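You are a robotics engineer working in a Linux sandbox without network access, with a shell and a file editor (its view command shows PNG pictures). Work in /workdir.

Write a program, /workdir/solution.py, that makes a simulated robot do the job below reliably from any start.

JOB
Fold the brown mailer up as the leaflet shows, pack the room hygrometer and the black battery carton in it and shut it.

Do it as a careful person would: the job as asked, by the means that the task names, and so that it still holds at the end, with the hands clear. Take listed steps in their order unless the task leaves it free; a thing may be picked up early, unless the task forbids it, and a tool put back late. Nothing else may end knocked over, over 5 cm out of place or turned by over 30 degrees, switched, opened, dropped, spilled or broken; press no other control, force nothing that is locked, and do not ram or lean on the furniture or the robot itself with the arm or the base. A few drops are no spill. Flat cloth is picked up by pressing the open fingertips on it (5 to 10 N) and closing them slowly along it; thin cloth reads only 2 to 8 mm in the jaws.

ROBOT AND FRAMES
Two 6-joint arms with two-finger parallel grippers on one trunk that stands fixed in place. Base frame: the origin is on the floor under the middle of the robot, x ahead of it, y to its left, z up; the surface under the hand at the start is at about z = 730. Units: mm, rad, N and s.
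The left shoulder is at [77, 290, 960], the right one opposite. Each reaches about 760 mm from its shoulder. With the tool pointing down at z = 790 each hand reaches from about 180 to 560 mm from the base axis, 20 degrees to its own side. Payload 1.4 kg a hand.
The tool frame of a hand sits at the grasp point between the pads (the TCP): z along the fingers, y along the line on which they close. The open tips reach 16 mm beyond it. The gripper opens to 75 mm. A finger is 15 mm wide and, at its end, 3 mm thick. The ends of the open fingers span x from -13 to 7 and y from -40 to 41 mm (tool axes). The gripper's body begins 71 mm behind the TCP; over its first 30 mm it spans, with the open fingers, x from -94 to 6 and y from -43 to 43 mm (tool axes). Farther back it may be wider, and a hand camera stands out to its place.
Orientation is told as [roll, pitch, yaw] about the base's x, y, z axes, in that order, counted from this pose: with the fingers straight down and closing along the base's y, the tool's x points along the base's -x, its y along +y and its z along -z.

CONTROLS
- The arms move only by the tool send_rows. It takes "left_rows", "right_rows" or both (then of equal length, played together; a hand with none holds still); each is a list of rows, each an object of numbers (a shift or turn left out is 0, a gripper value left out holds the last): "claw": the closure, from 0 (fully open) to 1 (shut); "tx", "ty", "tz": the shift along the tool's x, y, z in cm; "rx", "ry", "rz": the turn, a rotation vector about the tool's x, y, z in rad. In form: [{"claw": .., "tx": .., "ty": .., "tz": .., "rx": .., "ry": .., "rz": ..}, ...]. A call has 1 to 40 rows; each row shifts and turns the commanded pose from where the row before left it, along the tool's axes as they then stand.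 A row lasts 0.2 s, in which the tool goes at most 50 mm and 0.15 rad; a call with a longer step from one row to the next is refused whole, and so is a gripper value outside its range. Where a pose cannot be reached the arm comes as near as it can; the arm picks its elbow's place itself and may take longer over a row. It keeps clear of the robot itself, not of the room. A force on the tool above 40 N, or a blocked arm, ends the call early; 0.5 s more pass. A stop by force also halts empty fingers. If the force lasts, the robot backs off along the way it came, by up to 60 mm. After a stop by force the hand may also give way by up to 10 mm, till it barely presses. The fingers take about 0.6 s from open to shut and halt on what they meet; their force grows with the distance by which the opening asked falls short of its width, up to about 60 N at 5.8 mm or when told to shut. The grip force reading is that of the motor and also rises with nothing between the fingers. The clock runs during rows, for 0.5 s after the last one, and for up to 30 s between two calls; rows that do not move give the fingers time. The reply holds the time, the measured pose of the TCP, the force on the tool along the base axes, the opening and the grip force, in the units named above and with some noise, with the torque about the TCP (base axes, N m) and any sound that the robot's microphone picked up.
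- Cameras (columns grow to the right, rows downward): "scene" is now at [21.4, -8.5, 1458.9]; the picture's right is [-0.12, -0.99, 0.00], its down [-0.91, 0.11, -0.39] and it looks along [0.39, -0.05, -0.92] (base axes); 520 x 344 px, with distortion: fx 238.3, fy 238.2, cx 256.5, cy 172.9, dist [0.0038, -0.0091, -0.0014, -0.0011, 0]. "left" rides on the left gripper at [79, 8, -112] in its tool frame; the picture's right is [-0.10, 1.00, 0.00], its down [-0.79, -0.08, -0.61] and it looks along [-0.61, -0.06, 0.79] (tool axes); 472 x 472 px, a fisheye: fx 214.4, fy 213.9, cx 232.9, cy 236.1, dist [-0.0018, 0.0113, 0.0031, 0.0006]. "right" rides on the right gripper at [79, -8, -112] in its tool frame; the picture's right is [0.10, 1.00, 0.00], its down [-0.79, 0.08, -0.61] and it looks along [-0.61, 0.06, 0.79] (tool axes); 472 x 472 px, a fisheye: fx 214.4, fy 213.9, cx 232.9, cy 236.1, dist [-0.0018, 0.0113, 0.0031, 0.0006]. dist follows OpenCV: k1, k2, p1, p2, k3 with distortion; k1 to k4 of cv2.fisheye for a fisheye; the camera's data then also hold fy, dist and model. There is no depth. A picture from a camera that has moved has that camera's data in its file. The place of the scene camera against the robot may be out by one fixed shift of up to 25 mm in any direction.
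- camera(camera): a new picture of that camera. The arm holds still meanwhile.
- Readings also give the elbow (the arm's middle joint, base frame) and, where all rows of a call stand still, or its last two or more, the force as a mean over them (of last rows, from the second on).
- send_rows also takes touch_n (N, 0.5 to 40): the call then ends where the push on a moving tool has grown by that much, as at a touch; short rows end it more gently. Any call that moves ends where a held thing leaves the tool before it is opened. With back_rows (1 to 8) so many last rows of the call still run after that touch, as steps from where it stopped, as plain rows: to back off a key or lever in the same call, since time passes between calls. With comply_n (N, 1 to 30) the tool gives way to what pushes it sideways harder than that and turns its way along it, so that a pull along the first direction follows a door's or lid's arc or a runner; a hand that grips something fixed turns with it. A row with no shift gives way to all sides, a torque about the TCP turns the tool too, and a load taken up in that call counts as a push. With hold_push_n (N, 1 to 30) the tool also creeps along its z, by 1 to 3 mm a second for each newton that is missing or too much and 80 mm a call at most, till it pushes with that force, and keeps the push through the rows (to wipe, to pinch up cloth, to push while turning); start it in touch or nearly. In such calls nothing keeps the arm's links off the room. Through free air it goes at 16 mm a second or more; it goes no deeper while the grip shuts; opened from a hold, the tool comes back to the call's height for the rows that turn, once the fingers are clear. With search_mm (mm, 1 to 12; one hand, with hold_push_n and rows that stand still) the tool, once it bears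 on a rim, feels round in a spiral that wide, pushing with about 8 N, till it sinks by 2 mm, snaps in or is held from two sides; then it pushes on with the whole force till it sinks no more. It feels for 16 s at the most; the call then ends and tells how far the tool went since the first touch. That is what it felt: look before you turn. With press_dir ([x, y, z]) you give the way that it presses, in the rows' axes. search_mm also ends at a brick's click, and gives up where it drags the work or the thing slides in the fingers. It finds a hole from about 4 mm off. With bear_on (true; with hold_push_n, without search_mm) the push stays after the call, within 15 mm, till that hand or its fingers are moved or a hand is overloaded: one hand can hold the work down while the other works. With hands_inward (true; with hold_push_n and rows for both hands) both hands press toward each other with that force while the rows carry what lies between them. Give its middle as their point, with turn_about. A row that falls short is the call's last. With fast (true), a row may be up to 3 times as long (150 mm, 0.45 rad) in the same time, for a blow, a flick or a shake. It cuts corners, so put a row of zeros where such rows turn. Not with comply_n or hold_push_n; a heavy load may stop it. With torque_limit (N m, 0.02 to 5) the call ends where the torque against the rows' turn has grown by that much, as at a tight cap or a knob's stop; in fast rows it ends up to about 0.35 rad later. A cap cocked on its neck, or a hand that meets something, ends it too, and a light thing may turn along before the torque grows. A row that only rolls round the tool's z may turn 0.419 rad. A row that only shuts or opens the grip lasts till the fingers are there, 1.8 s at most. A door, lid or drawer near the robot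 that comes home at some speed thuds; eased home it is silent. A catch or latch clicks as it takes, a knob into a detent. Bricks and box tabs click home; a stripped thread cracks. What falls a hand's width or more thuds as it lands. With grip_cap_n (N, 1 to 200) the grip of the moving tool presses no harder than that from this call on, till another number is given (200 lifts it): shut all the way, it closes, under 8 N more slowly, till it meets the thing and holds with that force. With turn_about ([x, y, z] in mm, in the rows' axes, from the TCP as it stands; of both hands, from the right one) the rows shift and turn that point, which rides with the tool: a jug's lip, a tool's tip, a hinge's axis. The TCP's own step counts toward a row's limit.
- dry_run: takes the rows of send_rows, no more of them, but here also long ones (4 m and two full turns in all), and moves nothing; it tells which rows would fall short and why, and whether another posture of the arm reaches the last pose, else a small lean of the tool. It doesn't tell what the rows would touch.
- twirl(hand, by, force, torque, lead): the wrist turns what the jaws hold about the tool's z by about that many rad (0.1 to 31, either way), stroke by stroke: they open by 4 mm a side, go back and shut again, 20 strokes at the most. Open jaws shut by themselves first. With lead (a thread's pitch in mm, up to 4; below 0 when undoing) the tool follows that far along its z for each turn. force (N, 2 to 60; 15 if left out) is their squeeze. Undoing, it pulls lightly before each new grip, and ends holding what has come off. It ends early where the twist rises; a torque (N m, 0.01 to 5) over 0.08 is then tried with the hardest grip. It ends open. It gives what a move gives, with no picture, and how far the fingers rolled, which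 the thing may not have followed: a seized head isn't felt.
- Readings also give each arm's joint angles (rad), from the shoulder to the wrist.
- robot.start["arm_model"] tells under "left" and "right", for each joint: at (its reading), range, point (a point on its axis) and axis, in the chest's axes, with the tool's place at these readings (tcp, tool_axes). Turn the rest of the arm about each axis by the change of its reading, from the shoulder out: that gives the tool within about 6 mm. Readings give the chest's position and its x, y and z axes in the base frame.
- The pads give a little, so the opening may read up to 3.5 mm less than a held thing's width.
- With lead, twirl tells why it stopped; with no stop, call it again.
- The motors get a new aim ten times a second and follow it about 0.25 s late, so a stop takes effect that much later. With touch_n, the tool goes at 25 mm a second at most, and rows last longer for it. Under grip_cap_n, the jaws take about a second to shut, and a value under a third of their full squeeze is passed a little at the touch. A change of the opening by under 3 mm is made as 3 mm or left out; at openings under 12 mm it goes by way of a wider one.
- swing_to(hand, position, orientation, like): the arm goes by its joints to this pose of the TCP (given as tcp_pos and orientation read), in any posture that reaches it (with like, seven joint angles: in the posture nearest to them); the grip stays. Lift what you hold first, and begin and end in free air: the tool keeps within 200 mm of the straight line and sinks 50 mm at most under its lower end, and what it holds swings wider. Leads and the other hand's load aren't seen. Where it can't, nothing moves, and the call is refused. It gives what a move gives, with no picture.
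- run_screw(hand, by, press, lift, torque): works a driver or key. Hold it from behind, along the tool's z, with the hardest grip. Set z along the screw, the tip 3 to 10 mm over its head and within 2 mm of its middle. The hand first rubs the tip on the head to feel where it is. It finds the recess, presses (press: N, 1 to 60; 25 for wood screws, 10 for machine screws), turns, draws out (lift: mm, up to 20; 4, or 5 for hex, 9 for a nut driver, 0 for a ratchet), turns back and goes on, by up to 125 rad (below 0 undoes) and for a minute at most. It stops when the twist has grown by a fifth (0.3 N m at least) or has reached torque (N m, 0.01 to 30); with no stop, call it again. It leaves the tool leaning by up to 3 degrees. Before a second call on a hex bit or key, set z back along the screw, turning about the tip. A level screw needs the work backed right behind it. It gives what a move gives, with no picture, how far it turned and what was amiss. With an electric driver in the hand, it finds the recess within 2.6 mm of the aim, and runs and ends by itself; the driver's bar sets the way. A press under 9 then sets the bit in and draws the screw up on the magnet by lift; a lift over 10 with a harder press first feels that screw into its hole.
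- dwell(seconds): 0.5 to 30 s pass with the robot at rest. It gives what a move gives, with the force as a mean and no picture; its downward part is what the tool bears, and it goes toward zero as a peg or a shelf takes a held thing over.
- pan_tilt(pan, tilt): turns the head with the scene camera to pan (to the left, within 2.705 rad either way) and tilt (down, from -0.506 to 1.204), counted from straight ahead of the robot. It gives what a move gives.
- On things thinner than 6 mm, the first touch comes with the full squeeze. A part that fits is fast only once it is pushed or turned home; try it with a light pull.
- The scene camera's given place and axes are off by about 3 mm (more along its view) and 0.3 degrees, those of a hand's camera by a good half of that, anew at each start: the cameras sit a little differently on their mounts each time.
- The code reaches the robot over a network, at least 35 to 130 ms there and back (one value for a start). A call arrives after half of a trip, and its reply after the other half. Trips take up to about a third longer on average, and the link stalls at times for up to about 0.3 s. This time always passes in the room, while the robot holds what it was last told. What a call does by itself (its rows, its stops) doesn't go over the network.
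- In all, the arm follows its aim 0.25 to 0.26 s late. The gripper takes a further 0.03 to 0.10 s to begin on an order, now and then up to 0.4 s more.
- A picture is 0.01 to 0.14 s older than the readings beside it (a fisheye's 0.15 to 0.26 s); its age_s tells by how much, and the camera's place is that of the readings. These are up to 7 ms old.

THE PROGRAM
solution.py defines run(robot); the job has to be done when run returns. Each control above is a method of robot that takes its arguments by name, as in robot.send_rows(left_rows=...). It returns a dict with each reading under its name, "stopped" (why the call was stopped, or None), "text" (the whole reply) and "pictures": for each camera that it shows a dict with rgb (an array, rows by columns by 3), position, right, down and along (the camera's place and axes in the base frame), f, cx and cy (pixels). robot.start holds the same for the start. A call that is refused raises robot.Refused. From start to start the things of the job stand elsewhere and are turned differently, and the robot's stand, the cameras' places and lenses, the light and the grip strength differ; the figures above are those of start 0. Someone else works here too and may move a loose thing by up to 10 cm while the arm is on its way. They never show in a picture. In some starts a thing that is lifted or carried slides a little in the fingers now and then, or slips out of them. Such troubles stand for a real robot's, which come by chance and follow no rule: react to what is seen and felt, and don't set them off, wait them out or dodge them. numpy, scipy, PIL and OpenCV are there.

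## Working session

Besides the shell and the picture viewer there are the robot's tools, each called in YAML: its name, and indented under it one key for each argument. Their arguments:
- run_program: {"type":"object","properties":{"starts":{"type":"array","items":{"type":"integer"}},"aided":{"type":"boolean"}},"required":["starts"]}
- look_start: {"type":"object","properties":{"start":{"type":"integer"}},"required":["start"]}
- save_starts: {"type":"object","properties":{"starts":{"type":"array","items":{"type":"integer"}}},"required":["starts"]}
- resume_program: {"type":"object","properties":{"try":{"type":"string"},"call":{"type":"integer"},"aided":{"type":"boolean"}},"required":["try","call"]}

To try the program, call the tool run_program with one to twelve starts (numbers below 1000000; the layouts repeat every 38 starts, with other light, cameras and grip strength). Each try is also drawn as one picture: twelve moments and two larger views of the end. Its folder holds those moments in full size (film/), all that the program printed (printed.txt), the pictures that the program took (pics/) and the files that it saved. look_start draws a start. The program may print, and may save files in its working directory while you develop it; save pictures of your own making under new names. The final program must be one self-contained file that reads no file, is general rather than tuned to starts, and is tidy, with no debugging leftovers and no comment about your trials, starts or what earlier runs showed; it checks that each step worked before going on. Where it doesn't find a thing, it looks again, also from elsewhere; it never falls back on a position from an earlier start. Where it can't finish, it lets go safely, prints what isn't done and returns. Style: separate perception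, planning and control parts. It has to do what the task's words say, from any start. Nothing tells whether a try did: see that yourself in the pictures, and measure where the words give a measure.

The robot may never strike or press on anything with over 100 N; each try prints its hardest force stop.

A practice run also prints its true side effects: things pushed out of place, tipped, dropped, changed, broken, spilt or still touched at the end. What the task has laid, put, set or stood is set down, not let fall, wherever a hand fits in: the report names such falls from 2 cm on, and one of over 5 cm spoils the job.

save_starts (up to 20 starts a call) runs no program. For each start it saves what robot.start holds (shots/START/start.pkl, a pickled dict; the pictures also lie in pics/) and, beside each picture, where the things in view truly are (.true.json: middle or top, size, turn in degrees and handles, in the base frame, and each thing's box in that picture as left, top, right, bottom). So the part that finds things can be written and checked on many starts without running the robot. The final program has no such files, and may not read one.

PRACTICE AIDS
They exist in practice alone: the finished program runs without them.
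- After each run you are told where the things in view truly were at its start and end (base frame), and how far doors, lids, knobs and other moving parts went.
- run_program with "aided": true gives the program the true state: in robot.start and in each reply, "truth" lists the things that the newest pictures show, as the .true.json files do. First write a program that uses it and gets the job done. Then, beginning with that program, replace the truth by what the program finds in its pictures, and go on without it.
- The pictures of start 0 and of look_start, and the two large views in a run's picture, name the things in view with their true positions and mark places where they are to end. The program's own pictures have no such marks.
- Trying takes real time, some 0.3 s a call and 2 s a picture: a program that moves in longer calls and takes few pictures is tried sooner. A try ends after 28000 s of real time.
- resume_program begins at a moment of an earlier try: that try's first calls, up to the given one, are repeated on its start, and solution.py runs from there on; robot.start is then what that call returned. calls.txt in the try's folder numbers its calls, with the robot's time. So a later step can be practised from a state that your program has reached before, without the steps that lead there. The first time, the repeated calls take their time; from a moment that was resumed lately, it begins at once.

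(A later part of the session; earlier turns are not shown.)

```bash
cd /workdir && awk '/== mark 218/,/== mark 326/' runs/125_start3007/log.txt | cut -c1-190 | head -100
```

```text
== mark 218 first_wall 333,114,-92 t414
219 first_wall:104 l -363,-80,240 e0,-1,0 F0,0,0 g75 box-2,4,23,y0,t18   
220 hold_back_e:277 r 101,87,82 e-3,-4,-3 F4,-5,0 g75 box-2,4,23,y0,t18 B=19  
221 LOOK r q0.49 c5 n98 tip 103,84,79 box-1,3,23,y0,t18  B~-1(19) ro~98(1) rt~84(-0)/0.0 ri~103(-0)/0.4 lbe~93(80) lo~40(0) lt~43(1)/0.0 li~76(0)/0.1
222 hold_back_e:279 r 107,93,43 e2,2,0 F-3,2,0 g10 box-1,3,23,y0,t18   
223 grip:18 r 107,93,43 e2,2,0 F-1,0,0 g2/60 box2,4,23,y-1,t18 rbe=93  
224 hold_back_e:282 r 107,92,40 e2,1,-3 F2,-1,10 g2/60 box2,4,23,y-1,t18 ro=3  
225 turn_back:297 r 107,46,48 e2,-4,1 F0,-1,9 g2/60 box2,1,1,y-1 B=48 ro=1  
226 hold_back_e:277 l -101,49,88 e2,-2,-2 F0,-3,0 g75 box2,1,1,y-1   
227 LOOK l q0.60 c7 n84 tip -102,42,91 box1,-5,1,y-0  B~50(49) rbe~91(92) ro~98(1) rt~84(-0)/0.0 ri~103(-0)/0.4 lbe~93(80) lo~39(0) lt~43(1)/0.0 li~77(0)/0.4
228 hold_back_e:279 l -105,46,47 e0,-4,0 F1,2,1 g10 box1,-5,1,y-0 lbe=87  
229 grip:18 l -103,47,47 e2,-3,0 F0,2,2 g2/60 box0,-5,1,y-1 lbe=92  
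230 hold_back_e:282 l -103,47,45 e2,-3,-2 F0,2,10 g2/60 box0,-5,1,y-1   
   better_plac:20 place 350,120,-90 cost 0+0 here 340,113,-93 0+7 edge 216
231 carry:132 l -112,54,45 e2,-1,-2 F1,-1,10 g2/60 r 97,54,46 e3,-5,0 F2,-4,15 g2/60 box-7,6,2,y1   
232 LOOK l q0.59 c5 n64 tip -101,47,47 box2,-3,2,y-0  ro~98(0) rt~85(-0)/0.0 ri~102(-0)/0.5 lbe~91(93) lo~39(-0) lt~43(1)/0.0 li~77(0)/0.4
   better_plac:20 place 350,120,-90 cost 0+0 here 349,122,-92 0+0 edge 216
233 let_go:25 r 104,-5,91 e1,1,0 F-3,2,-1 g75 box2,-3,1,y1 rbe=90  
234 turn_back:297 l -100,21,28 e4,-1,1 F0,3,5 g2/60 box2,-2,1,y1 B=89  
== mark 234   clamp_ears 349,122,-92 t446
235 look_along:309 r 160,-21,120 e1,-3,-1 F2,-4,-1 g75 box2,-2,1,y1   
236 LOOK r q0.72 c2 n68 tip 155,-18,120 box-2,1,1,y0  B~88(89) ro~98(0) rt~86(-0)/0.0 ri~101(-0)/0.6 lbe~92(92) lo~38(0) lt~43(1)/0.0 li~78(0)/0.5
237 clamp_ears:323 r 107,-33,96 e2,-3,-1 F3,-2,0 g75 box-2,1,1,y0   
238 LOOK r q0.67 c2 n68 tip 108,-33,95 box-2,1,1,y0  ro~98(0) rt~87(-0) ri~100(-0) lo~38(0) lt~43(1)/0.0 li~78(0)/0.5
239 clamp_ears:324 r 104,1,15 e-1,-1,0 F2,-2,2 g40 box-2,1,1,y0   
240 LOOK r q0.62 c1 n28 tip 103,2,16 box-1,1,1,y-0  ro~98(0) rt~87(-0) ri~100(-0) lo~38(0) lt~43(1)/0.0 li~78(0)/0.0
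241 clamp_ears:326 r 106,0,4 e1,-2,1 F0,-1,9 g16 box-1,1,1,y-0   
242 grip:18 r 103,1,4 e-2,-1,1 F1,-2,9 g2/60 box-1,1,1,y-0 rfe=91  
243 clamp_ears:328 r 104,-1,3 e-1,-3,0 F-1,-2,16 g2/60 box-1,1,1,y-0   
244 let_go:25 l -105,-13,85 e-1,0,1 F1,2,0 g75 box-1,2,1,y-0 lbe=81  
245 look_along:309 l -159,-23,114 e1,-2,-2 F1,-3,-1 g75 box-1,2,1,y-0   
246 LOOK l q0.57 c10 n46 s11,0,-7 tip -156,-25,116 box-1,2,1,y0  ro~98(0) rt~88(0) ri~99(0) lbe~95(81) lo~38(-0) lt~43(1)/0.0 li~78(0)/0.3
== mark 246   roll_wall 346,119,-91 t470
247 watch_wall:352 l -261,-11,52 e0,-2,-1 F3,-2,1 g75 box-1,2,1,y0   
248 LOOK l q0.62 c1 n64 s12,37,13,1,3 tip -262,-10,52 box-1,2,1,y0  ro~98(0) rt~88(0) ri~99(0) lbe~96(81) lt~1(1)/0.3 li~-1(0)/0.8
249 reach_under:232 l -265,-8,44 e0,0,-1 F2,-2,1 g0/43 box-1,2,1,y0   
250 reach_under:234 l -268,-10,22 e2,-2,0 F2,-1,1 g0/43 box-1,2,1,y0   
251 reach_under:235 r 104,1,6 e-1,-1,2 F-2,-1,4 g2/60 box0,2,16,y0,t8 ro=8  
252 reach_under:236 l -219,-9,8 e-4,-1,-3 F-3,0,-2 g0/44 box2,4,16,y-1,t8   
253 reach_under:237 r 105,1,3 e0,-1,0 F3,-2,12 g2/60 box1,4,2,y0 li=6 lo=12 lt=6 ro=1  
254 roll_flat_w:368 r 105,1,3 e0,-1,0 F6,-5,13 g2/60 box1,4,1,y0   
255 roll_flat_w:372 l -184,-7,90 e-2,1,-3 F-5,2,-2 g11 box1,4,1,y0 li=14 lo=25 lt=39  
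256 roll_flat_w:372 l -81,-13,110 e2,-5,-2 F-2,-1,1 g67 box1,4,1,y0 li=11 lo=21 lt=106  
257 roll_flat_w:372 l -60,-13,67 e-5,-5,-9 r-2,3,1 F-4,-1,7 g73 box1,4,1,y0 lbe=105 lfe=104 lo=0 lt=157 rbe=92  
258 roll_flat_w:372 l -57,-10,48 e-1,-2,-1 F-1,3,3 g62 box1,4,1,y0   
259 roll_flat_w:372 l -67,-6,31 e2,2,2 F-1,1,-1 g41 box1,4,1,y0   
260 roll_flat_w:372 l -84,-5,21 e8,3,4 F0,-3,3 g18 box1,4,1,y0 lo=2  
261 roll_flat_w:374 r 105,2,4 e0,0,1 F-1,1,9 g2/60 box1,4,1,y0   
== mark 261   seat_wall 346,119,-91 t497
262 seat_wall:407 l -94,-5,21 e6,3,3 F-1,-1,1 g28 box1,4,1,y0 lfe=102 li=9  
263 seat_wall:410 l -95,-5,22 e10,3,4 r1,-1,-3 F3,1,2 g3/61 box0,4,2,y0 lbe=101 lfe=100 lo=0  
264 seat_wall:415 l -93,-6,24 e2,0,2 F-1,-2,-2 g4/10 box0,4,3,y0,t1   
265 seat_wall:421 l -93,-9,20 e2,-3,-2 F-1,1,9 g4/11 box0,3,1,y0   
266 seat_wall:421 l -97,-11,12 e-2,-6,-10 F-2,3,6 g4/6 box0,3,1,y0 lbe=95 lfe=96 li=0 lo=5 lt=95 CLEAR -1,85,53 
267 seat_wall:421 l -103,-22,3 e-8,-17,-19 r-5,2,0 F-1,2,8 g3/4 box0,3,1,y1 lbe=90 lfe=90 CLEAR -10,91,51 
268 seat_wall:410 l -103,-11,17 e2,-3,-1 F2,2,-1 g2/60 box0,0,2,y2 lbe=92 lfe=92  
269 seat_wall:415 l -102,-12,17 e1,0,0 F0,3,0 g3/10 box0,0,1,y2   
270 seat_wall:421 l -101,-13,15 e2,-2,-2 F0,1,8 g3/9 box0,0,1,y2   
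271 seat_wall:421 l -103,-17,7 e0,-5,-10 F0,2,6 g3/5 box0,0,1,y2  CLEAR -7,93,49 
272 seat_wall:421 l -103,-19,3 e-1,-8,-14 r-4,0,0 F1,1,10 g3/5 box0,0,1,y2  CLEAR -16,99,48 
273 seat_wall:410 l -104,-8,19 e0,0,1 F-1,-1,0 g2/60 box-2,-3,2,y3 lbe=90 lfe=90  
274 seat_wall:415 l -104,-8,19 e0,0,0 F1,1,-1 g3/10 box-2,-3,2,y3   
275 seat_wall:421 l -104,-11,16 e0,-2,-3 F0,1,9 g3/10 box-1,-3,1,y3   
276 seat_wall:421 l -106,-15,8 e-2,-6,-10 F0,1,7 g3/6 box-1,-3,1,y3 lbe=88 lfe=88 CLEAR -3,95,50 
277 seat_wall:421 l -107,-17,3 e-3,-8,-15 r-4,0,0 F1,1,7 g3/6 box-1,-3,1,y3  CLEAR -13,101,49 
278 seat_wall:410 l -107,-8,18 e-2,0,0 F-2,-1,1 g2/60 box-2,-5,2,y3   
279 seat_wall:415 l -107,-8,19 e-1,0,1 F0,1,-1 g3/10 box-2,-5,2,y3   
280 seat_wall:421 l -107,-10,16 e-1,-2,-3 F0,1,9 g3/10 box-2,-5,1,y3   
281 seat_wall:421 l -109,-14,9 e-2,-6,-10 F0,2,6 g3/6 box-2,-5,1,y3 lfe=86 CLEAR -3,97,50 
282 seat_wall:421 l -111,-16,4 e-5,-8,-15 r-3,1,0 F0,1,9 g3/6 box-2,-5,1,y3 lbe=85 lfe=84 CLEAR -13,103,49 
283 let_go:25 l -104,-30,75 e2,0,1 F-1,0,-2 g75 box-2,-6,2,y3 lbe=81  
284 rise:41 l -104,-29,111 e3,1,1 F0,-1,-2 g75 box-2,-6,2,y3   
285 <lambda>:44 l -356,-85,238 e2,-1,-2 F2,-3,-2 g75 box-2,-5,2,y3   
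286 <lambda>:44 l -354,-83,231 e5,1,-9 F-1,-1,2 g75 box-2,-5,2,y3   
287 look_along:309 l -161,-21,119 e-1,-1,-1 F0,0,2 g75 box-2,-5,2,y3   
288 LOOK l q0.71 c4 n24 s17,6,-6 tip -161,-19,119 box-2,-5,2,y3  ro~98(1) rt~88(0) ri~99(0) lbe~96(81) lo~44(5)/0.0 lt~42(94)/0.0 li~35(0)/0.6
== mark 288   roll_wall 346,119,-91 t551
289 watch_wall:352 l -260,-11,54 e0,-2,-1 F2,-1,1 g75 box-2,-5,2,y3   
290 LOOK l q0.41 c0 n25 s0,-21,-20,-4,0 tip -260,-10,54 box-2,-5,2,y3  ro~98(1) rt~88(0) ri~99(0) lbe~96(81) lo~50(5) lt~49(94)/0.0 li~51(0)/0.2
291 come_behind:357 l -151,-13,30 e-3,-5,-1 F-4,1,-1 g75 box-2,-4,1,y3 li=3 lo=7 lt=134  
292 roll_bent_w:380 l -99,-16,56 e10,-8,5 r-2,-3,0 F-3,2,-1 g75 box-2,-4,1,y3 lt=122  
293 roll_bent_w:383 l -95,-14,43 e14,-6,2 r-1,-4,-1 F-2,3,-1 g48 box-2,-4,1,y3 lt=95  
294 roll_bent_w:383 l -95,-15,33 e14,-7,0 r-1,-3,-1 F-1,-1,2 g36 box-2,-4,1,y3 lfe=78  
295 roll_bent_w:383 l -95,-14,25 e14,-6,1 r-1,-4,-1 F-1,-3,2 g19 box-2,-4,2,y3 lfe=74  
== mark 295   seat_wall 346,119,-91 t568
296 seat_wall:407 l -97,-7,20 e3,1,2 F-1,-3,2 g28 box-2,-4,2,y3 lbe=72 lfe=70  
297 seat_wall:410 l -103,-10,18 e1,-2,0 F1,2,0 g0/46 box-2,-4,2,y3 lbe=70 lfe=72  
298 seat_wall:415 l -102,-12,17 e1,-3,-1 F1,2,-1 g0/46 box-2,-4,2,y3   
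299 seat_wall:418 l -102,-12,17 e1,-3,-1 F0,1,-2 g0 box-2,-4,2,y3   
300 seat_wall:421 l -107,-32,7 e-4,-22,-11 r-4,0,0 F0,0,2 g0 box-2,-4,1,y3 lfe=50  
301 seat_wall:421 l -109,-35,4 e-6,-25,-14 r-6,1,0 F-1,-2,10 g0 box-2,-4,1,y3 lfe=46 lo=5 CLEAR -6,93,49 
302 seat_wall:421 l -109,-35,3 e-6,-25,-15 r-8,1,0 F1,-2,14 g0 box-2,-4,1,y3 lfe=49 CLEAR -16,99,48 
303 seat_wall:410 l -104,-10,18 e1,-2,0 F0,-1,0 g0/43 box-2,-4,2,y3 lfe=72  
304 seat_wall:415 l -102,-11,18 e1,-1,1 F0,3,-1 g0/42 box-2,-4,2,y3   
305 seat_wall:418 l -102,-12,18 e1,-2,0 F1,2,-1 g0/11 box-2,-4,2,y3   
306 seat_wall:421 l -107,-32,7 e-4,-22,-11 r-4,0,0 F0,0,2 g0/12 box-2,-4,1,y3 lfe=49  
307 seat_wall:421 l -110,-36,4 e-6,-26,-14 r-6,1,0 F0,-2,7 g0/11 box-2,-4,1,y3 lfe=45 CLEAR -7,94,49 
308 seat_wall:421 l -110,-36,3 e-6,-26,-15 r-8,1,0 F1,-2,14 g0/12 box-2,-4,1,y3 lfe=47 lo=2 CLEAR -16,99,48 
309 seat_wall:410 l -102,-8,18 e2,0,0 F0,-2,1 g0/42 box-2,-4,2,y3 lfe=71 lo=4  
310 seat_wall:415 l -101,-9,18 e1,-1,0 F-2,-1,0 g0/42 box-2,-4,2,y3   
```

```bash
cd /workdir && md5sum solution.py sol_122.py && wc -l src/*.py && cat src/f_steps.py
```

```text
cb68bc27f55a0decfb980160b3ed923b  solution.py
cb68bc27f55a0decfb980160b3ed923b  sol_122.py
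   179 src/a_geometry.py
   402 src/b_fit.py
   172 src/c_find.py
   420 src/d_plan.py
   181 src/dev.py
   284 src/e_control.py
   663 src/f_steps.py
   222 src/g_job.py
  2523 total
from e_control import *

# ============================================================================================
# Control: the single moves of the job
# ============================================================================================


def grip(rig, hand, thinnest=0.6, thickest=4.5):
    """Shuts the jaws with their full force and checks that they hold card. The gripper ignores small
    changes, so it goes by way of other forces, and at last by way of opening."""
    for caps in ((40,), (7, 40), (), (7, 40)):
        if rig.gap(hand) < thinnest or rig.gap(hand) < thickest and rig.squeeze(hand) > 0.8 * rig.strength:
            break
        if not caps:
            rig.move(hand, Key(gap=thickest + 5, rows=2))
        for cap in caps if rig.gap(hand) < thickest else ():
            rig.move(hand, Key(gap=0), rest=2, grip_cap_n=cap)
        rig.move(hand, Key(gap=0), rest=3, grip_cap_n=200)
    if not thinnest < rig.gap(hand) < thickest:
        raise Trouble(f"the {hand} hand missed its grip")


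def let_go(rig, hand, by=70, gap=40):
    p, axes = rig.aim(hand)
    rig.move(hand, Key(force=NO_FORCE), Key(gap=gap, rows=3), Key(p - axes[:, 2] * by), Key(gap=OPEN, rows=2),
             grip_cap_n=200)


def withdraw(rig, hand):
    """Frees a hand from wherever it is and parks it, by whichever moves work."""
    def release():
        if rig.laden == hand and rig.gap(hand) > 30:
            p = rig.aim(hand, TIP)[0]
            clear = set_down_key(hand, 0, p[2]).p if abs(p[0]) < HALF_LENGTH else at(hand, max(190, abs(p[0])), *p[1:])
            rig.move(hand, Key(clear, tip=TIP))
            set_down(rig, hand, clear)
        let_go(rig, hand, 60, min(OPEN, rig.gap(hand) + (14 if rig.laden == hand else 40)))

    def rise():
        p = rig.aim(hand, TIP)[0]
        rig.move(hand, Key(p + max(20, 110 - p[2]) * UP, force=NO_FORCE, tip=TIP))

    away = norm(read_pose(rig.reply, hand)[0] - PARKED[hand]) > 60
    for step in [release, rise, lambda: rig.park(hand)] * int(away) + [lambda: rig.home(hand)]:
        try:
            step()
        except (Trouble, rig.robot.Refused):
            continue
    rig.laden = None if rig.laden == hand else rig.laden


def fold_choices(name):
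    """The ways in which a fold may lie; a side wall counts as one."""
    if name[1:] != "o":
        return [{name: angle} for angle in (0, 15, 32, 50, 70, 89, -12, -30) if angle >= 0 or name[1:] == "fe"]
    states = (0, 0, 0), (20, 5, 5), (48, 10, 10), (50, 48, 20), (50, 48, 52), (50, 36, 68), (12, 12, 62), (90, 82, 98)
    return [side_wall(name, *angles) for angles in states]


def overlook(rig, hand, x, y):
    """Holds a hand's camera high over a spot of the table."""
    box = rig.belief.axes
    rig.move(hand, hover(box.T @ (vec(x, y, 940) - rig.belief.origin), box.T @ TOOL_DOWN, np.zeros(3)), rest=2)


def take_stock(rig, names):
    """Finds the box again and measures these folds afresh, from above."""
    def doubt(name):
        rig.belief.expect(8, **{fold: rig.belief.folds[fold] for fold in fold_choices(name)[0]})

    for name in names:
        doubt(name)
    rig.search()
    for hand, side in SIDE.items():
        overlook(rig, hand, 300, np.clip(rig.belief.place[1] + 110 * side, -200, 200))
        picture = rig.picture(hand)
        for name in names:
            if name[0] != OTHER[hand][0]:
                doubt(name)
                rig.look(hand, [{}, *fold_choices(name)], picture)
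        rig.park(hand)


def measure(rig, hand, name, *angles):
    """The angle of a fold, which should lie near one of these."""
    rig.belief.expect(7, **{name: angles[0]})
    rig.see(hand, [{name: angle} for angle in angles])
    return rig.belief.folds[name]


def catch_up(rig):
    """Makes up for what friction holds two sliding hands back, but does not squeeze what lies between them."""
    goals = np.array([rig.aim(hand)[0] for hand in SIDE])
    line = unit(goals[1] - goals[0])
    for _ in range(3):
        lags = (goals - [rig.where(hand)[0] for hand in SIDE]) * vec(1, 1, 0)
        lags -= np.outer((lags - lags.mean(0)) @ line, line)
        if norm(lags, axis=1).max() > 8:
            rig.play({hand: [Key(rig.aim(hand)[0] + lag * min(1, 20 / (norm(lag) + 1)), pace=8)]
                      for hand, lag in zip(SIDE, lags)}, rest=2)


def drag(rig, grips, place):
    """Slides the flat blank to a place, between two fingertips that stand on the table at its rim."""
    belief, down = rig.belief, -6 * UP
    nooks = {hand: nook for hand, (nook, _) in grips.items()}
    starts = {hand: nook.spot - 20 * nook.way for hand, nook in nooks.items()}
    squeeze = {hand: 3 * unit(nooks[OTHER[hand]].spot - nook.spot) for hand, nook in nooks.items()}
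    before = belief.place
    rig.play({hand: [hover(starts[hand] + 70 * UP, axes)] for hand, (_, axes) in grips.items()})
    for hand in SIDE:
        rig.see(hand)
    if norm(belief.place - before) > 25:
        return
    rig.play({hand: [Key(start + 12 * UP, gap=0), Key(start, rows=2), Key(force=down)] for hand, start in starts.items()}, rest=2)
    spots = {hand: nook.spot + rig.where(hand)[0][2] * UP for hand, nook in nooks.items()}
    with suppress(Trouble):
        rig.play({hand: [Key(spots[hand], force=down + squeeze[hand] + 1.5 * nook.way, rows=5),
                         *slide_keys(belief, place, spots[hand], axes, down + squeeze[hand], 3.4)]
                  for hand, (nook, axes) in grips.items()}, rest=2)
        catch_up(rig)
    belief.move_to(place, 10, 4)
    ends = {hand: rig.where(hand)[0] * vec(1, 1, 0) - 7 * nook.way for hand, nook in nooks.items()}
    rig.play({hand: [Key(end, force=-2 * UP, rows=3), Key(end + 70 * UP, force=NO_FORCE), Key(gap=OPEN, rows=2)]
              for hand, end in ends.items()})
    for hand in SIDE:
        rig.see(hand)


def carry(rig, hands, place):
    """Slides the box that these hands hold to a place."""
    rig.play({hand: [Key(force=NO_FORCE, rows=2), *slide_keys(rig.belief, place, *rig.aim(hand)),
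                     Key(force=rig.force(hand), rows=2)] for hand in hands}, rest=2)
    rig.belief.move_to(place, 6, 3)
    rig.see(hands[0])


def pinch_front(rig, hand):
    """One fingertip pins the blank behind the front crease; the other takes the front wall's free edge
    and levers it up. Each time the wall stays higher, until its edge slides into the jaws."""
    def edge():
        return front_point(-PINCH_U * SIDE[hand], WALL, rig.belief.folds["F"])

    def inner(gap):
        return finger(axes, gap, Y, 6)

    lean, axes = -4, pinch_axes(hand, -4)
    rig.approach(hand, hover(edge() - 6 * Y + 30 * UP, axes, finger(axes, OPEN, -Y, 6)))
    first, spot = rig.belief.folds["F"], edge() * vec(1, 1, 0) - 6 * Y
    gap = min(OPEN, 6 - HALF_WIDTH - spot[1])
    rig.trim(hand, Key(spot + 12 * UP, gap=gap, tip=finger(axes, gap, -Y, 6)), rest=2)
    rig.trim(hand, Key(spot, rows=2), Key(force=-22 * UP), rest=2)
    down = -UP * 26 / np.clip(rig.push(hand), 26, 34)
    rig.move(hand, Key(force=22 * down))
    while lean < 3 and rig.torque(hand)[0] < -0.1:
        lean += 0.6
        rig.move(hand, Key(axes=pinch_axes(hand, lean)))
    rig.move(hand, Key(gap=0, rows=1), rest=3, grip_cap_n=7)
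    pivot = rig.aim(hand, inner(gap))[0]
    for more, force, options in ((3, 22, {}), (10, 22, {"grip_cap_n": 17}), (24, 20, {}), (42, 18, {})):
        try:
            rig.move(hand, Key(pivot, pinch_axes(hand, lean + more), force * down, tip=inner(rig.gap(hand)), rows=3), rest=0, **options)
        except Trouble:
            if norm(down) < 0.7:
                raise
            down = 0.85 * down
    rig.move(hand, Key(pivot, tip=inner(rig.gap(hand)), rows=2))
    shut = rig.gap(hand) < 12
    rig.move(hand, Key(pivot, force=-12 * UP, gap=OPEN, tip=inner(OPEN), rows=4), Key(pivot + 20 * UP, force=NO_FORCE), rest=0)
    rig.move(hand, Key(pivot + 70 * UP, pinch_axes(hand, 5)), grip_cap_n=200)
    rig.belief.disturb(12, 2)
    return measure(rig, hand, "F", *((68, 50, 30) if shut and first > 15 else (first + 10, first + 22, first)), 0)


def hold_front(rig, hand):
    """Holds the blank by its front wall. Returns the angle at which that wall stood by itself."""
    rest = rig.belief.folds["F"]
    v = front_point(0, WALL / 2, rest)[1]
    above = front_grip(hand, v, 95)
    rig.approach(hand, hover(above.p, above.axes))
    rig.trim(hand, Key(front_grip(hand, v).p, gap=60))
    rig.move(hand, Key(front_grip(hand).p, gap=0, rows=5), rest=3, grip_cap_n=200)
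    grip(rig, hand)
    rig.move(hand, Key(force=-8 * UP))
    rig.belief.expect(4, F=89)
    rig.belief.disturb(3, 1)
    return rest


def leave_front(rig, hand, rest):
    p = rig.aim(hand)[0] + (front_point(0, WALL / 2, rest)[1] + HALF_WIDTH) * Y
    rig.move(hand, Key(force=NO_FORCE), Key(p, gap=60, rows=3), Key(p + 70 * UP), Key(gap=OPEN, rows=1))
    rig.belief.disturb(4, 1)
    measure(rig, hand, "F", rest, rest + 6, rest - 6)


def pin_blank(rig, hand):
    key = pin_key(hand)
    rig.approach(hand, hover(key.p + 90 * UP, key.axes))
    rig.trim(hand, Key(key.p + 8 * UP, gap=40), Key(key.p, rows=2), Key(force=-20 * UP), rest=2)


def press_front(rig, hand, goal):
    """Bends the front wall in to an angle while the other hand pins the blank and watches.
    Returns the angle to which the wall springs back."""
    upright, edge = front_push_key(hand, 90), front_point(0, WALL, min(rig.belief.folds["F"], 90))
    start = upright.p + (edge[1] + HALF_WIDTH - 10) * Y
    rig.approach(hand, hover(start + 40 * UP, upright.axes, upright.tip))
    rig.trim(hand, Key(start), *(front_push_key(hand, *how) for how in ((90, 1), (105, 2), (120, 3), (132, 4), (140, 7))), rest=2)
    rig.belief.disturb(3, 1)
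    rig.belief.expect(4, F=138, lfe=-6, rfe=-6)
    rig.look(OTHER[hand])
    low = rig.height(hand) - (goal - rig.belief.folds["F"]) * rad(FRONT_LEVER) * 0.8
    for step in range(1, 10):
        if rig.height(hand) > low + 0.6:
            rig.move(hand, front_push_key(hand, 140 + 2 * step, 7 + 1.5 * step), rest=2)
    rig.move(hand, *(front_push_key(hand, angle) for angle in (130, 115, 100, 85)), Key(start), Key(start + 45 * UP))
    rig.belief.disturb(4, 2)
    rig.belief.expect(7, F=86, lfe=-10, rfe=-10)
    rig.see(hand, [{}, dict(F=79, lfe=-3, rfe=-3), dict(F=90, lfe=-28, rfe=-28)])
    return rig.belief.folds["F"]


def tilted(rig, hand, angle, force):
    """The held box tilted about its bottom edge on this hand's side."""
    return turned(*rig.aim(hand), at(hand, HALF_LENGTH, 0, 0), about(-SIDE[hand] * Y, angle), -force * UP)


def reach_under(rig, hand, rim, u, v):
    """The other hand tilts the box while this hand's shut fingers slip under a flap's rim, up to (u, v)."""
    holder = OTHER[hand]
    rig.trim(hand, Key(at(hand, rim + 25, v, 45), gap=0, tip=TIP, rows=3))
    level = Key(*rig.aim(holder), rig.force(holder))
    rig.move(hand, Key(at(hand, rim + 30, v, 22)), rest=0)
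    rig.move(holder, tilted(rig, holder, 9, 3), rest=2)
    rig.move(hand, Key(at(hand, rim + 5, v, 13)), Key(at(hand, u, v, 11)), rest=2)
    rig.move(holder, level)


def fold_front_ear(rig, hand):
    name, folds = hand[0] + "fe", rig.belief.folds
    first = np.interp(folds[name], (-40, -10, 90), (-66, -27, 73))
    above = front_ear_key(hand, folds, first, height=110)
    rig.approach(hand, hover(above.p, above.axes))
    folds = rig.belief.folds
    rig.move(hand, Key(front_ear_key(hand, folds, first).p, gap=0))
    rig.move(hand, *(front_ear_key(hand, folds, angle, 1) for angle in np.linspace(first + 20, 168, 9)), rest=2)
    rig.move(hand, *(front_ear_key(hand, folds, angle) for angle in (142, 116, 90, 64)))
    rig.move(hand, Key(rig.aim(hand)[0] + at(hand, 15, 0, 80)), Key(gap=OPEN, rows=2))
    return measure(rig, hand, name, 90, 60, 30, 0, -18, -36)


def fold_back_ear(rig, hand):
    """Folds the ear while the back wall still lies flat."""
    name, folds = hand[0] + "be", rig.belief.folds
    start = back_ear_key(hand, folds, max(25, folds[name] - 20))
    if folds[name] < 30:
        rig.approach(hand, hover(at(hand, 188, HALF_WIDTH + 25, 55), start.axes))
        reach_under(rig, hand, 168, 143, HALF_WIDTH + 25)
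    else:
        rig.approach(hand, hover(start.p + at(hand, 45, 0, 40), start.axes))
        rig.trim(hand, Key(start.p + at(hand, 30, 0, 0), gap=0))
    rig.move(hand, start, *(back_ear_key(hand, folds, angle, 1.5) for angle in np.linspace(max(25, folds[name]), 168, 8)),
             back_ear_key(hand, folds, 168, 3), rest=2)
    rig.move(hand, *(back_ear_key(hand, folds, angle) for angle in (140, 115, 90, 65)), Key(at(hand, 135, 90, 100)),
             Key(gap=OPEN, rows=2))
    return measure(rig, hand, name, 88, 60, 30, 0)


def hold_back_ear(rig, hand):
    def above(lean):
        key = back_ear_grip(hand, rig.belief.folds, lean)
        return hover(key.p + 42 * UP, key.axes, key.tip)

    leans = max(-12, rig.belief.folds["B"] - 55) + np.arange(0, 30, 2)
    lean = next((lean for lean in leans if rig.reaches(hand, above(lean), 0.1)), leans[-1])
    rig.approach(hand, above(lean))
    folds, name = rig.belief.folds, hand[0] + "be"
    rig.trim(hand, Key(back_ear_grip(hand, folds, lean).p, gap=50),
             Key(back_ear_grip(hand, {**folds, name: 90}, lean).p, gap=10, rows=4))
    grip(rig, hand)
    rig.move(hand, Key(force=-8 * UP))
    rig.belief.expect(4, **{name: 91})


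def turn_back(rig, hand):
    """Raises the back wall by its held ear, as far toward upright as the arm can go."""
    angle, last, keys = rig.belief.folds["B"], UPRIGHT, []
    for goal in np.linspace(angle, last, int(abs(last - angle) / 5) + 2)[1:]:
        key = back_key(rig, hand, goal)
        key.tip = rig.arms[hand].tip
        if goal > angle + 50 or ease(rig.belief, rig.belief.place, hand, key) < 10:
            break
        keys.append((goal, key))
    if not keys:
        raise Trouble("the back wall is out of reach")
    rig.move(hand, *(key for _, key in keys), rest=2)
    rig.belief.expect(4, B=keys[-1][0])
    rig.belief.disturb(5, 2)


def back_key(rig, hand, angle):
    """The hand that holds a back ear, once it has turned the back wall to this angle."""
    return turned(*rig.aim(hand), HALF_WIDTH * Y, about(X, angle - rig.belief.folds["B"]))


def look_along(rig, hand, guesses=({},)):
    view = side_view(hand)
    rig.approach(hand, view, Key(view.p, view.axes, tip=TIP, pace=35), guesses=guesses)


def clamp_ears(rig, hand):
    """Takes both ears of one side in one grip, with the fingertips standing on the bottom,
    so that the other hand can let go of the back wall."""
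    holder, axes, spot = OTHER[hand], sided(hand, 0, 0, 22), at(hand, 105, 2, CARD)
    rig.belief.expect(3, F=rig.belief.folds["F"])
< truncated lines 329-345 >
...:
    rig.belief.expect(3, F=rig.belief.folds["F"], B=UPRIGHT)
    look_along(rig, hand, [{}, {"B": 70}, {"B": 48}])
    if rig.belief.folds["B"] < 84:
        raise Trouble("the back wall slipped in the grip")


def lift_outer_wall(rig, hand):
    """Sets the lowest crease of a side wall whose other creases are bent already."""
    name = hand[0] + "o"
    reach_under(rig, hand, 195, 150, -8)
    keys = [push_on(name, {}, angle, *at(hand, 150, -8, 0)[:2]) for angle in (25, 45, 65, 80, 92)]
    rig.move(hand, *(Key(p, force=5 * way) for p, way in keys), rest=4)
    rig.move(hand, Key(at(hand, 200, -8, 25), force=NO_FORCE))
    rig.belief.expect(8, **{name: 48})


def watch_wall(rig, hand, guesses=({},)):
    """The angles of a side wall's three creases, seen from beside it."""
    rig.approach(hand, hover(at(hand, 260, -8, 55), roll_key(hand, 0).axes), guesses=guesses)
    return [rig.belief.folds[name] for name in side_wall(hand, 0, 0, 0)]


def come_behind(rig, hand, key):
    rig.trim(hand, Key(key.p + at(hand, 40, 0, 5), key.axes, gap=key.gap, tip=key.tip), Key(key.p))


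def roll_flat_wall(rig, hand, reached):
    """Rolls a side wall whose upper creases are still stiff, from the angle that it has reached."""
    holder = OTHER[hand]
    if reached < 25:
        reach_under(rig, hand, 240, 215, -8)
    else:
        come_behind(rig, hand, roll_key(hand, reached - 12))
    level = Key(*rig.aim(holder), rig.force(holder))
    rig.move(holder, tilted(rig, holder, -3, 10))
    for angles in ((20, 40, 60), (80, 100, 120), (140, 155, 170), (185, 200), (215, 230), (245, 260)):
        if angles[-1] > reached:
            rig.belief.expect(5, **rolled_folds(hand, angles[-1]))
            rig.move(hand, *(roll_key(hand, angle) for angle in angles if angle > reached - 10))
            check_edge(rig, hand)
    rig.move(holder, level)


def roll_bent_wall(rig, hand, outer):
    """Rolls a side wall that has been rolled before and has sprung back."""
    come_behind(rig, hand, prop_key(hand, outer - 12))
    rig.move(hand, *(prop_key(hand, angle, 4) for angle in np.linspace(outer, 90, 4)))
    for angles in ((175, 190), (205, 220), (235, 250)):
        rig.belief.expect(5, **rolled_folds(hand, angles[-1]))
        rig.move(hand, *(curl_key(hand, angle) for angle in angles))
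        check_edge(rig, hand)


def check_edge(rig, hand):
    if rig.gap(hand) > rig.arms[hand].gap + 15:
        raise Trouble(f"the {hand} wall is caught edge on")


def roll_wall(rig, hand):
    """Rolls a side wall over the ears, from however it lies, while the other hand holds the box down."""
    untouched = max(rig.belief.folds[name] for name in side_wall(hand, 0, 0, 0)) < 10
    outer, top, inner = watch_wall(rig, hand, [{}] if untouched else [{}, *fold_choices(hand[0] + "o")])
    if top + inner < 45:
        return roll_flat_wall(rig, hand, outer + top + inner)
    if outer < 35:
        lift_outer_wall(rig, hand)
        outer = watch_wall(rig, hand)[0]
    roll_bent_wall(rig, hand, outer)


def seat_wall(rig, hand):
    """Squeezes the rolled wall flat, then strokes it down in a light grip until its tabs click into the bottom."""
    clicks = rig.clicks
    rig.move(hand, Key(at(hand, 100, -8, 18), wall_grip(hand).axes, NO_FORCE, 28, TIP, rows=2))
    for _ in range(4):
        for _ in range(4):
            rig.move(hand, Key(force=NO_FORCE), Key(gap=22, rows=2), wall_grip(hand, z=18), Key(gap=0, rows=4), rest=3, grip_cap_n=200)
            if rig.gap(hand) < 10.5:
                break
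        if rig.gap(hand) > 20:
            raise Trouble(f"the {hand} wall does not fold flat")
        rig.move(hand, Key(rig.where(hand)[0]), rest=3, grip_cap_n=7)
        for _ in range(3):
            if rig.squeeze(hand) > 20 and rig.clicks == clicks:
                rig.move(hand, Key(gap=14, rows=2), Key(gap=0), rest=5, grip_cap_n=9)
        for force in (8, 14, 19):
            if rig.clicks == clicks:
                rig.move(hand, Key(force=-force * UP), rest=3)
        if rig.clicks > clicks:
            return rig.belief.expect(3, **side_wall(hand, 90, 82, 98))
    raise Trouble(f"the {hand} wall did not click in")


def roll_in(rig, hand, tries=3):
    """Rolls and seats a side wall. After trouble the other hand holds on while this one starts again."""
    try:
        roll_wall(rig, hand)
        seat_wall(rig, hand)
    except Trouble:
        withdraw(rig, hand)
        rig.belief.expect(9, **{name: 0.57 * rig.belief.folds[name] for name in side_wall(hand, 0, 0, 0)})
        if tries == 1:
            raise
        check_back(rig, hand)
        roll_in(rig, hand, tries - 1)


def hold_wall(rig, hand):
    key = wall_grip(hand)
    rig.approach(hand, hover(key.p - 95 * key.axes[:, 2], key.axes))
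    rig.trim(hand, Key(key.p, gap=36), Key(gap=0, rows=3), rest=3, grip_cap_n=200)
    grip(rig, hand, 5, 12)
    rig.move(hand, Key(force=-8 * UP))


def leave_wall(rig, hand):
    rig.move(hand, Key(force=NO_FORCE), Key(gap=40, rows=4), wall_grip(hand, z=110), Key(gap=OPEN), rest=2, grip_cap_n=200)
    rig.belief.disturb(3, 1)
    rig.see(hand)


def spot_item(rig, name, item, *likely, picture=None):
    """Looks for an item: with the scene camera on the whole table, with a hand's around a likely place."""
    height, picture = item.size[2], picture or rig.picture(name)
    if name in SIDE:
        top = rig.top_view(name, picture, (*(likely[0][:2] - 150), height), 2, (150, 150))
    else:
        top = rig.top_view(name, picture, (*WHOLE_TABLE[0][:2], height), *WHOLE_TABLE[1:])
    spot = item.find(top, range(-180, 180, 10), likely)
    spot = spot if spot is None else item.find(top, spot[2] + np.arange(-8, 9, 2), [spot])
    if spot is not None:
        rig.last_seen[item.name] = spot
    return spot


def find_item(rig, item):
    """Looks for an item from the head, then from the hands over the box and the table."""
    for pan in (0, 0.3, -0.3):
        rig.robot.pan_tilt(pan=pan, tilt=1.1)
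        spot = spot_item(rig, "scene", item, rig.belief.place, rig.last_seen.get(item.name, rig.belief.place))
        if spot is not None:
            return spot
    for y in (rig.belief.place[1], 230, -230, 400, -400):
        hand = "left" if y > 0 else "right"
        overlook(rig, hand, 300, y)
        spot = spot_item(rig, hand, item, vec(400, y, 0))
        rig.park(hand)
        if spot is not None:
            return spot
    raise Trouble(f"the {item.name} was not found")


def in_box_frame(belief, spot):
    return vec(*(belief.axes.T @ (vec(*spot[:2], TABLE_Z) - belief.origin))[:2], spot[2] - belief.place[2])


def pick(rig, hand, item, spot):
    """Picks an item up from a spot on the table. Returns the hand's outward lean."""
    target = in_box_frame(rig.belief, spot)
    spin, out, width = grasp_choice(rig.belief, hand, item, target)

    def above(height):
        return hover(vec(*target[:2], height), grasp_axes(hand, target[2] + spin, out))

    for height in (90, 40, 40, 40):
        rig.move(hand, above(height))
        rig.trim(hand)
        seen = spot_item(rig, hand, item, spot)
        if seen is None or norm((seen - spot)[:2]) > 30 or abs(wrapped(seen[2] - spot[2])) > 30:
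            raise Trouble(f"the {item.name} is not where it was")
        spot, target = seen, in_box_frame(rig.belief, seen)
        if height < 50 and norm((rig.where(hand)[0] - target)[:2]) < 7:
            break
    rig.move(hand, above(30), Key(above(2).p, pace=10), Key(force=-4 * UP), rest=2)
    floor = vec(*target[:2], rig.where(hand)[0][2])
    if floor[2] > 12:
        raise Trouble(f"a finger came down on the {item.name}")
    rig.move(hand, Key(floor + 2 * UP, force=NO_FORCE))
    rig.move(hand, Key(gap=0), rest=6, grip_cap_n=12)
    rig.laden = hand
    rig.move(hand, Key(floor + 35 * UP, pace=10), carrying=True)
    if abs(rig.gap(hand) - width) > 6:
        raise Trouble(f"the {item.name} was missed")
    return out


def put_in(rig, hand, item, out):
    """Carries the held item low over the table and round the lid's wing, lifts it over the side wall and sets it down."""
    above = set_down_key(hand, out, 84, item.size[1])
    wide, beside, entry = (at(hand, u, above.p[1], z) for u, z in ((275, 35), (200, 35), (175, 84)))
    for _ in range(3):
        p = rig.aim(hand)[0]
        p = at(hand, max(275, -SIDE[hand] * p[0]), *p[1:])
        p = p + rig.belief.axes.T @ X * max(0, 320 - (rig.belief.origin + rig.belief.axes @ p)[0])
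        rig.move(hand, Key(p), Key(wide, above.axes, swing=True), Key(beside), Key(entry), carrying=True)
        rig.search()
        rig.look(hand)
        if norm(rig.where(hand)[0] - entry) < 20:
            break
    rig.trim(hand, above, carrying=True)
    set_down(rig, hand, above.p)
    rig.move(hand, above, Key(gap=OPEN), grip_cap_n=200)


def set_down(rig, hand, above):
    """Lowers the held item till it stands, then loosens the jaws."""
    floor = above * vec(1, 1, 0)
    rig.move(hand, Key(floor + 20 * UP), Key(floor + 4 * UP, pace=8), Key(force=-4 * UP), rest=2, carrying=True)
    rig.move(hand, Key(rig.where(hand)[0], force=NO_FORCE), Key(gap=rig.gap(hand) + 12, rows=3), rest=2)
    rig.laden = None


def nudge(rig, hand, item, spot):
    """Slides an item that lies in the box away from the walls, under the shut fingertips."""
    start = vec(*np.clip(spot[:2], (-80, -42), (80, 42)), CARD + item.size[2])
    way, axes = set_down_key(hand, 0, 0, item.size[1]).p - vec(*spot[:2], 0), sided(hand, 90, 5)
    rig.approach(hand, Key(start + 75 * UP), hover(at(hand, 220, -10, 110), axes))
    rig.trim(hand, Key(gap=0, rows=3), Key(start + 8 * UP), Key(start, pace=4), Key(force=-4 * UP),
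             Key(start + way, force=2 * unit(way) - 4 * UP, pace=5), rest=3)
    rig.move(hand, Key(force=NO_FORCE), Key(start + way + 75 * UP), Key(gap=OPEN))


def hold_lid(rig, hand):
    key = lid_grip(hand, rig.belief.folds)
    rig.approach(hand, hover(key.p - 105 * key.axes[:, 2], key.axes))
    rig.trim(hand, lid_grip(hand, rig.belief.folds), Key(gap=0, rows=4), rest=2, grip_cap_n=200)
    grip(rig, hand)
    rig.move(hand, Key(force=-10 * UP))


def fold_wing(rig, hand):
    """Folds a wing right onto the lid, which the other hand holds; it springs back to square.
    The fingertip aims a little ahead of where it has got to, and pushes the harder the more it lags."""
    name, start = hand[0] + "w", wing_key(hand, rig.belief.folds, -25)
    rig.approach(hand, hover(start.p - 70 * start.axes[:, 2], start.axes))
    folds, angle, force = rig.belief.folds, -10, 3.0
    rig.trim(hand, Key(gap=0, rows=3), wing_key(hand, folds, -25))
    for _ in range(24):
        goal = min(angle + 22, 180)
        rig.move(hand, wing_key(hand, folds, goal, force))
        angle = wing_angle(hand, folds, rig.where(hand)[0])
        force = np.clip(force + 0.08 * (goal - angle), 0, 13)
        if angle > 165:
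            rig.move(hand, wing_key(hand, folds, 180, 6), rest=2)
            break
    rig.move(hand, *(wing_key(hand, folds, back) for back in (140, 115, 90, 65) if back < angle), Key(at(hand, 150, 10, 210)),
             Key(gap=OPEN, rows=2))
    rig.belief.disturb(4, 2)
    rig.belief.expect(4, **{name: 94, "L": folds["L"] + 1})
    if rig.see(hand, [{}, {name: 75}]).support(name) < 0.3:
        rig.belief.expect(8, **{name: 50})
    return rig.belief.folds[name]


def hold_wing(rig, hand):
    """Holds the box and its lid by a wing."""
    rig.approach(hand, wing_hover(hand, rig.belief.folds), wing_hover(hand, rig.belief.folds, 110))
    rig.trim(hand, Key(wing_grip(hand, rig.belief.folds).p, gap=40), Key(gap=0, rows=4), rest=2, grip_cap_n=200)
    grip(rig, hand)
    rig.move(hand, Key(force=-8 * UP))
    rig.belief.expect(3, **{hand[0] + "w": 91})
    rig.belief.disturb(3, 2)


def leave_wing(rig, hand):
    folds = rig.belief.folds
    rig.move(hand, Key(force=NO_FORCE), Key(gap=50, rows=4), Key(wing_hover(hand, folds).p), Key(wing_hover(hand, folds, 150).p))
    rig.park(hand)


def lid_angle(belief):
    return belief.folds["L"] + belief.folds["B"] - 90


def crease_tuck(rig, hand):
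    """Takes the tuck flap by its faces and bends it forward, while the other hand holds the box."""
    def key(tuck, gap=0.0):
        return crease_key(hand, lid_angle(rig.belief), tuck, gap)

    first = rig.belief.folds["T"]
    start = key(first, OPEN)
    rig.approach(hand, hover(start.p - 45 * start.axes[:, 2], start.axes, start.tip))
    rig.trim(hand, key(first, 40), key(first, 20), key(first, 10), key(first), rest=3, grip_cap_n=200)
    grip(rig, hand)
    keys = [key(tuck) for tuck in range(int(first) + 6, 96, 6) if rig.reaches(hand, key(tuck))]
    rig.move(hand, *keys, rest=3)
    rig.move(hand, *keys[:5:-1])
    let_go(rig, hand)
    rig.belief.expect(8, T=42)


def wedge_tuck(rig, hand):
    """Presses the tuck flap under with one fingertip till the other finger backs the lid."""
    def landing(height):
        key = wedge_key(hand, lid_angle(rig.belief), rig.belief.folds["T"], 0, OPEN)
        return hover(key.p + height * UP, key.axes, key.tip)

    rig.approach(hand, landing(30), Key(rig.aim(hand)[0] + 45 * UP))
    lid, first = lid_angle(rig.belief), rig.belief.folds["T"]
    rig.trim(hand, Key(landing(0).p, pace=10))
    for share in (0.1, 0.2, 0.35, 0.5, 0.65, 0.8, 0.9, 1):
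        tuck = first + share * (120 - first)
        rig.follow(hand, wedge_key(hand, lid, tuck, -12 * share, np.interp(tuck, (70, 120), (30, 0)),
                                   np.interp(share, (0, 0.3), (0, 3))))
    rig.follow(hand, wedge_key(hand, lid, 120, -12, 0, 3), rest=3)
    rig.belief.expect(5, L=lid, T=117)


def swing_lid(rig, hand):
    """Swings the wedged lid down till the tuck flap is behind the front wall, then rolls the hand up onto it."""
    rig.arms[hand].bias *= 0.4
    rig.move(hand, *(wedge_key(hand, lid, 120, lid - 26, 0, 2) for lid in (13, 20, 27, 34, 41, 48, 55, 62, 68, 74)), rest=2)
    axes, gap = rig.aim(hand)[1], rig.gap(hand)
    p = rig.aim(hand, finger(axes, gap, UP))[0]
    rig.move(hand, *(Key(p, about(X, lean) @ sided(hand, 90, 25), -3 * UP, gap + wider, finger(axes, gap + wider, UP), rows=2)
                     for lean, wider in ((42, 0), (35, 0), (28, 3), (21, 7), (14, 14), (8, 24))))
    rig.belief.expect(5, L=78, T=100)


def press_lid(rig, hand, force):
    """Presses the lid home with the fingertip that is over it. Returns whether it is then seen to be shut."""
    p = rig.aim(hand)[0] * vec(1, 1, 0)
    rig.move(hand, Key(p - 4 * Y + 68 * UP, force=-5 * UP, pace=5), rest=2)
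    rig.move(hand, Key(force=-force * UP), rest=3)
    rig.move(hand, Key(force=NO_FORCE), Key(p + 150 * UP, gap=OPEN), rest=3)
    picture = rig.picture(hand)
    rig.belief.disturb(6, 3)
    rig.belief.expect(2, L=90, T=90)
    rig.look(hand, picture=picture)
    return slit_shows(rig.top_view(hand, picture, (*(rig.belief.place[:2] - 160), WALL + 2), 2, (160, 160)), rig.belief.place, hand)
```

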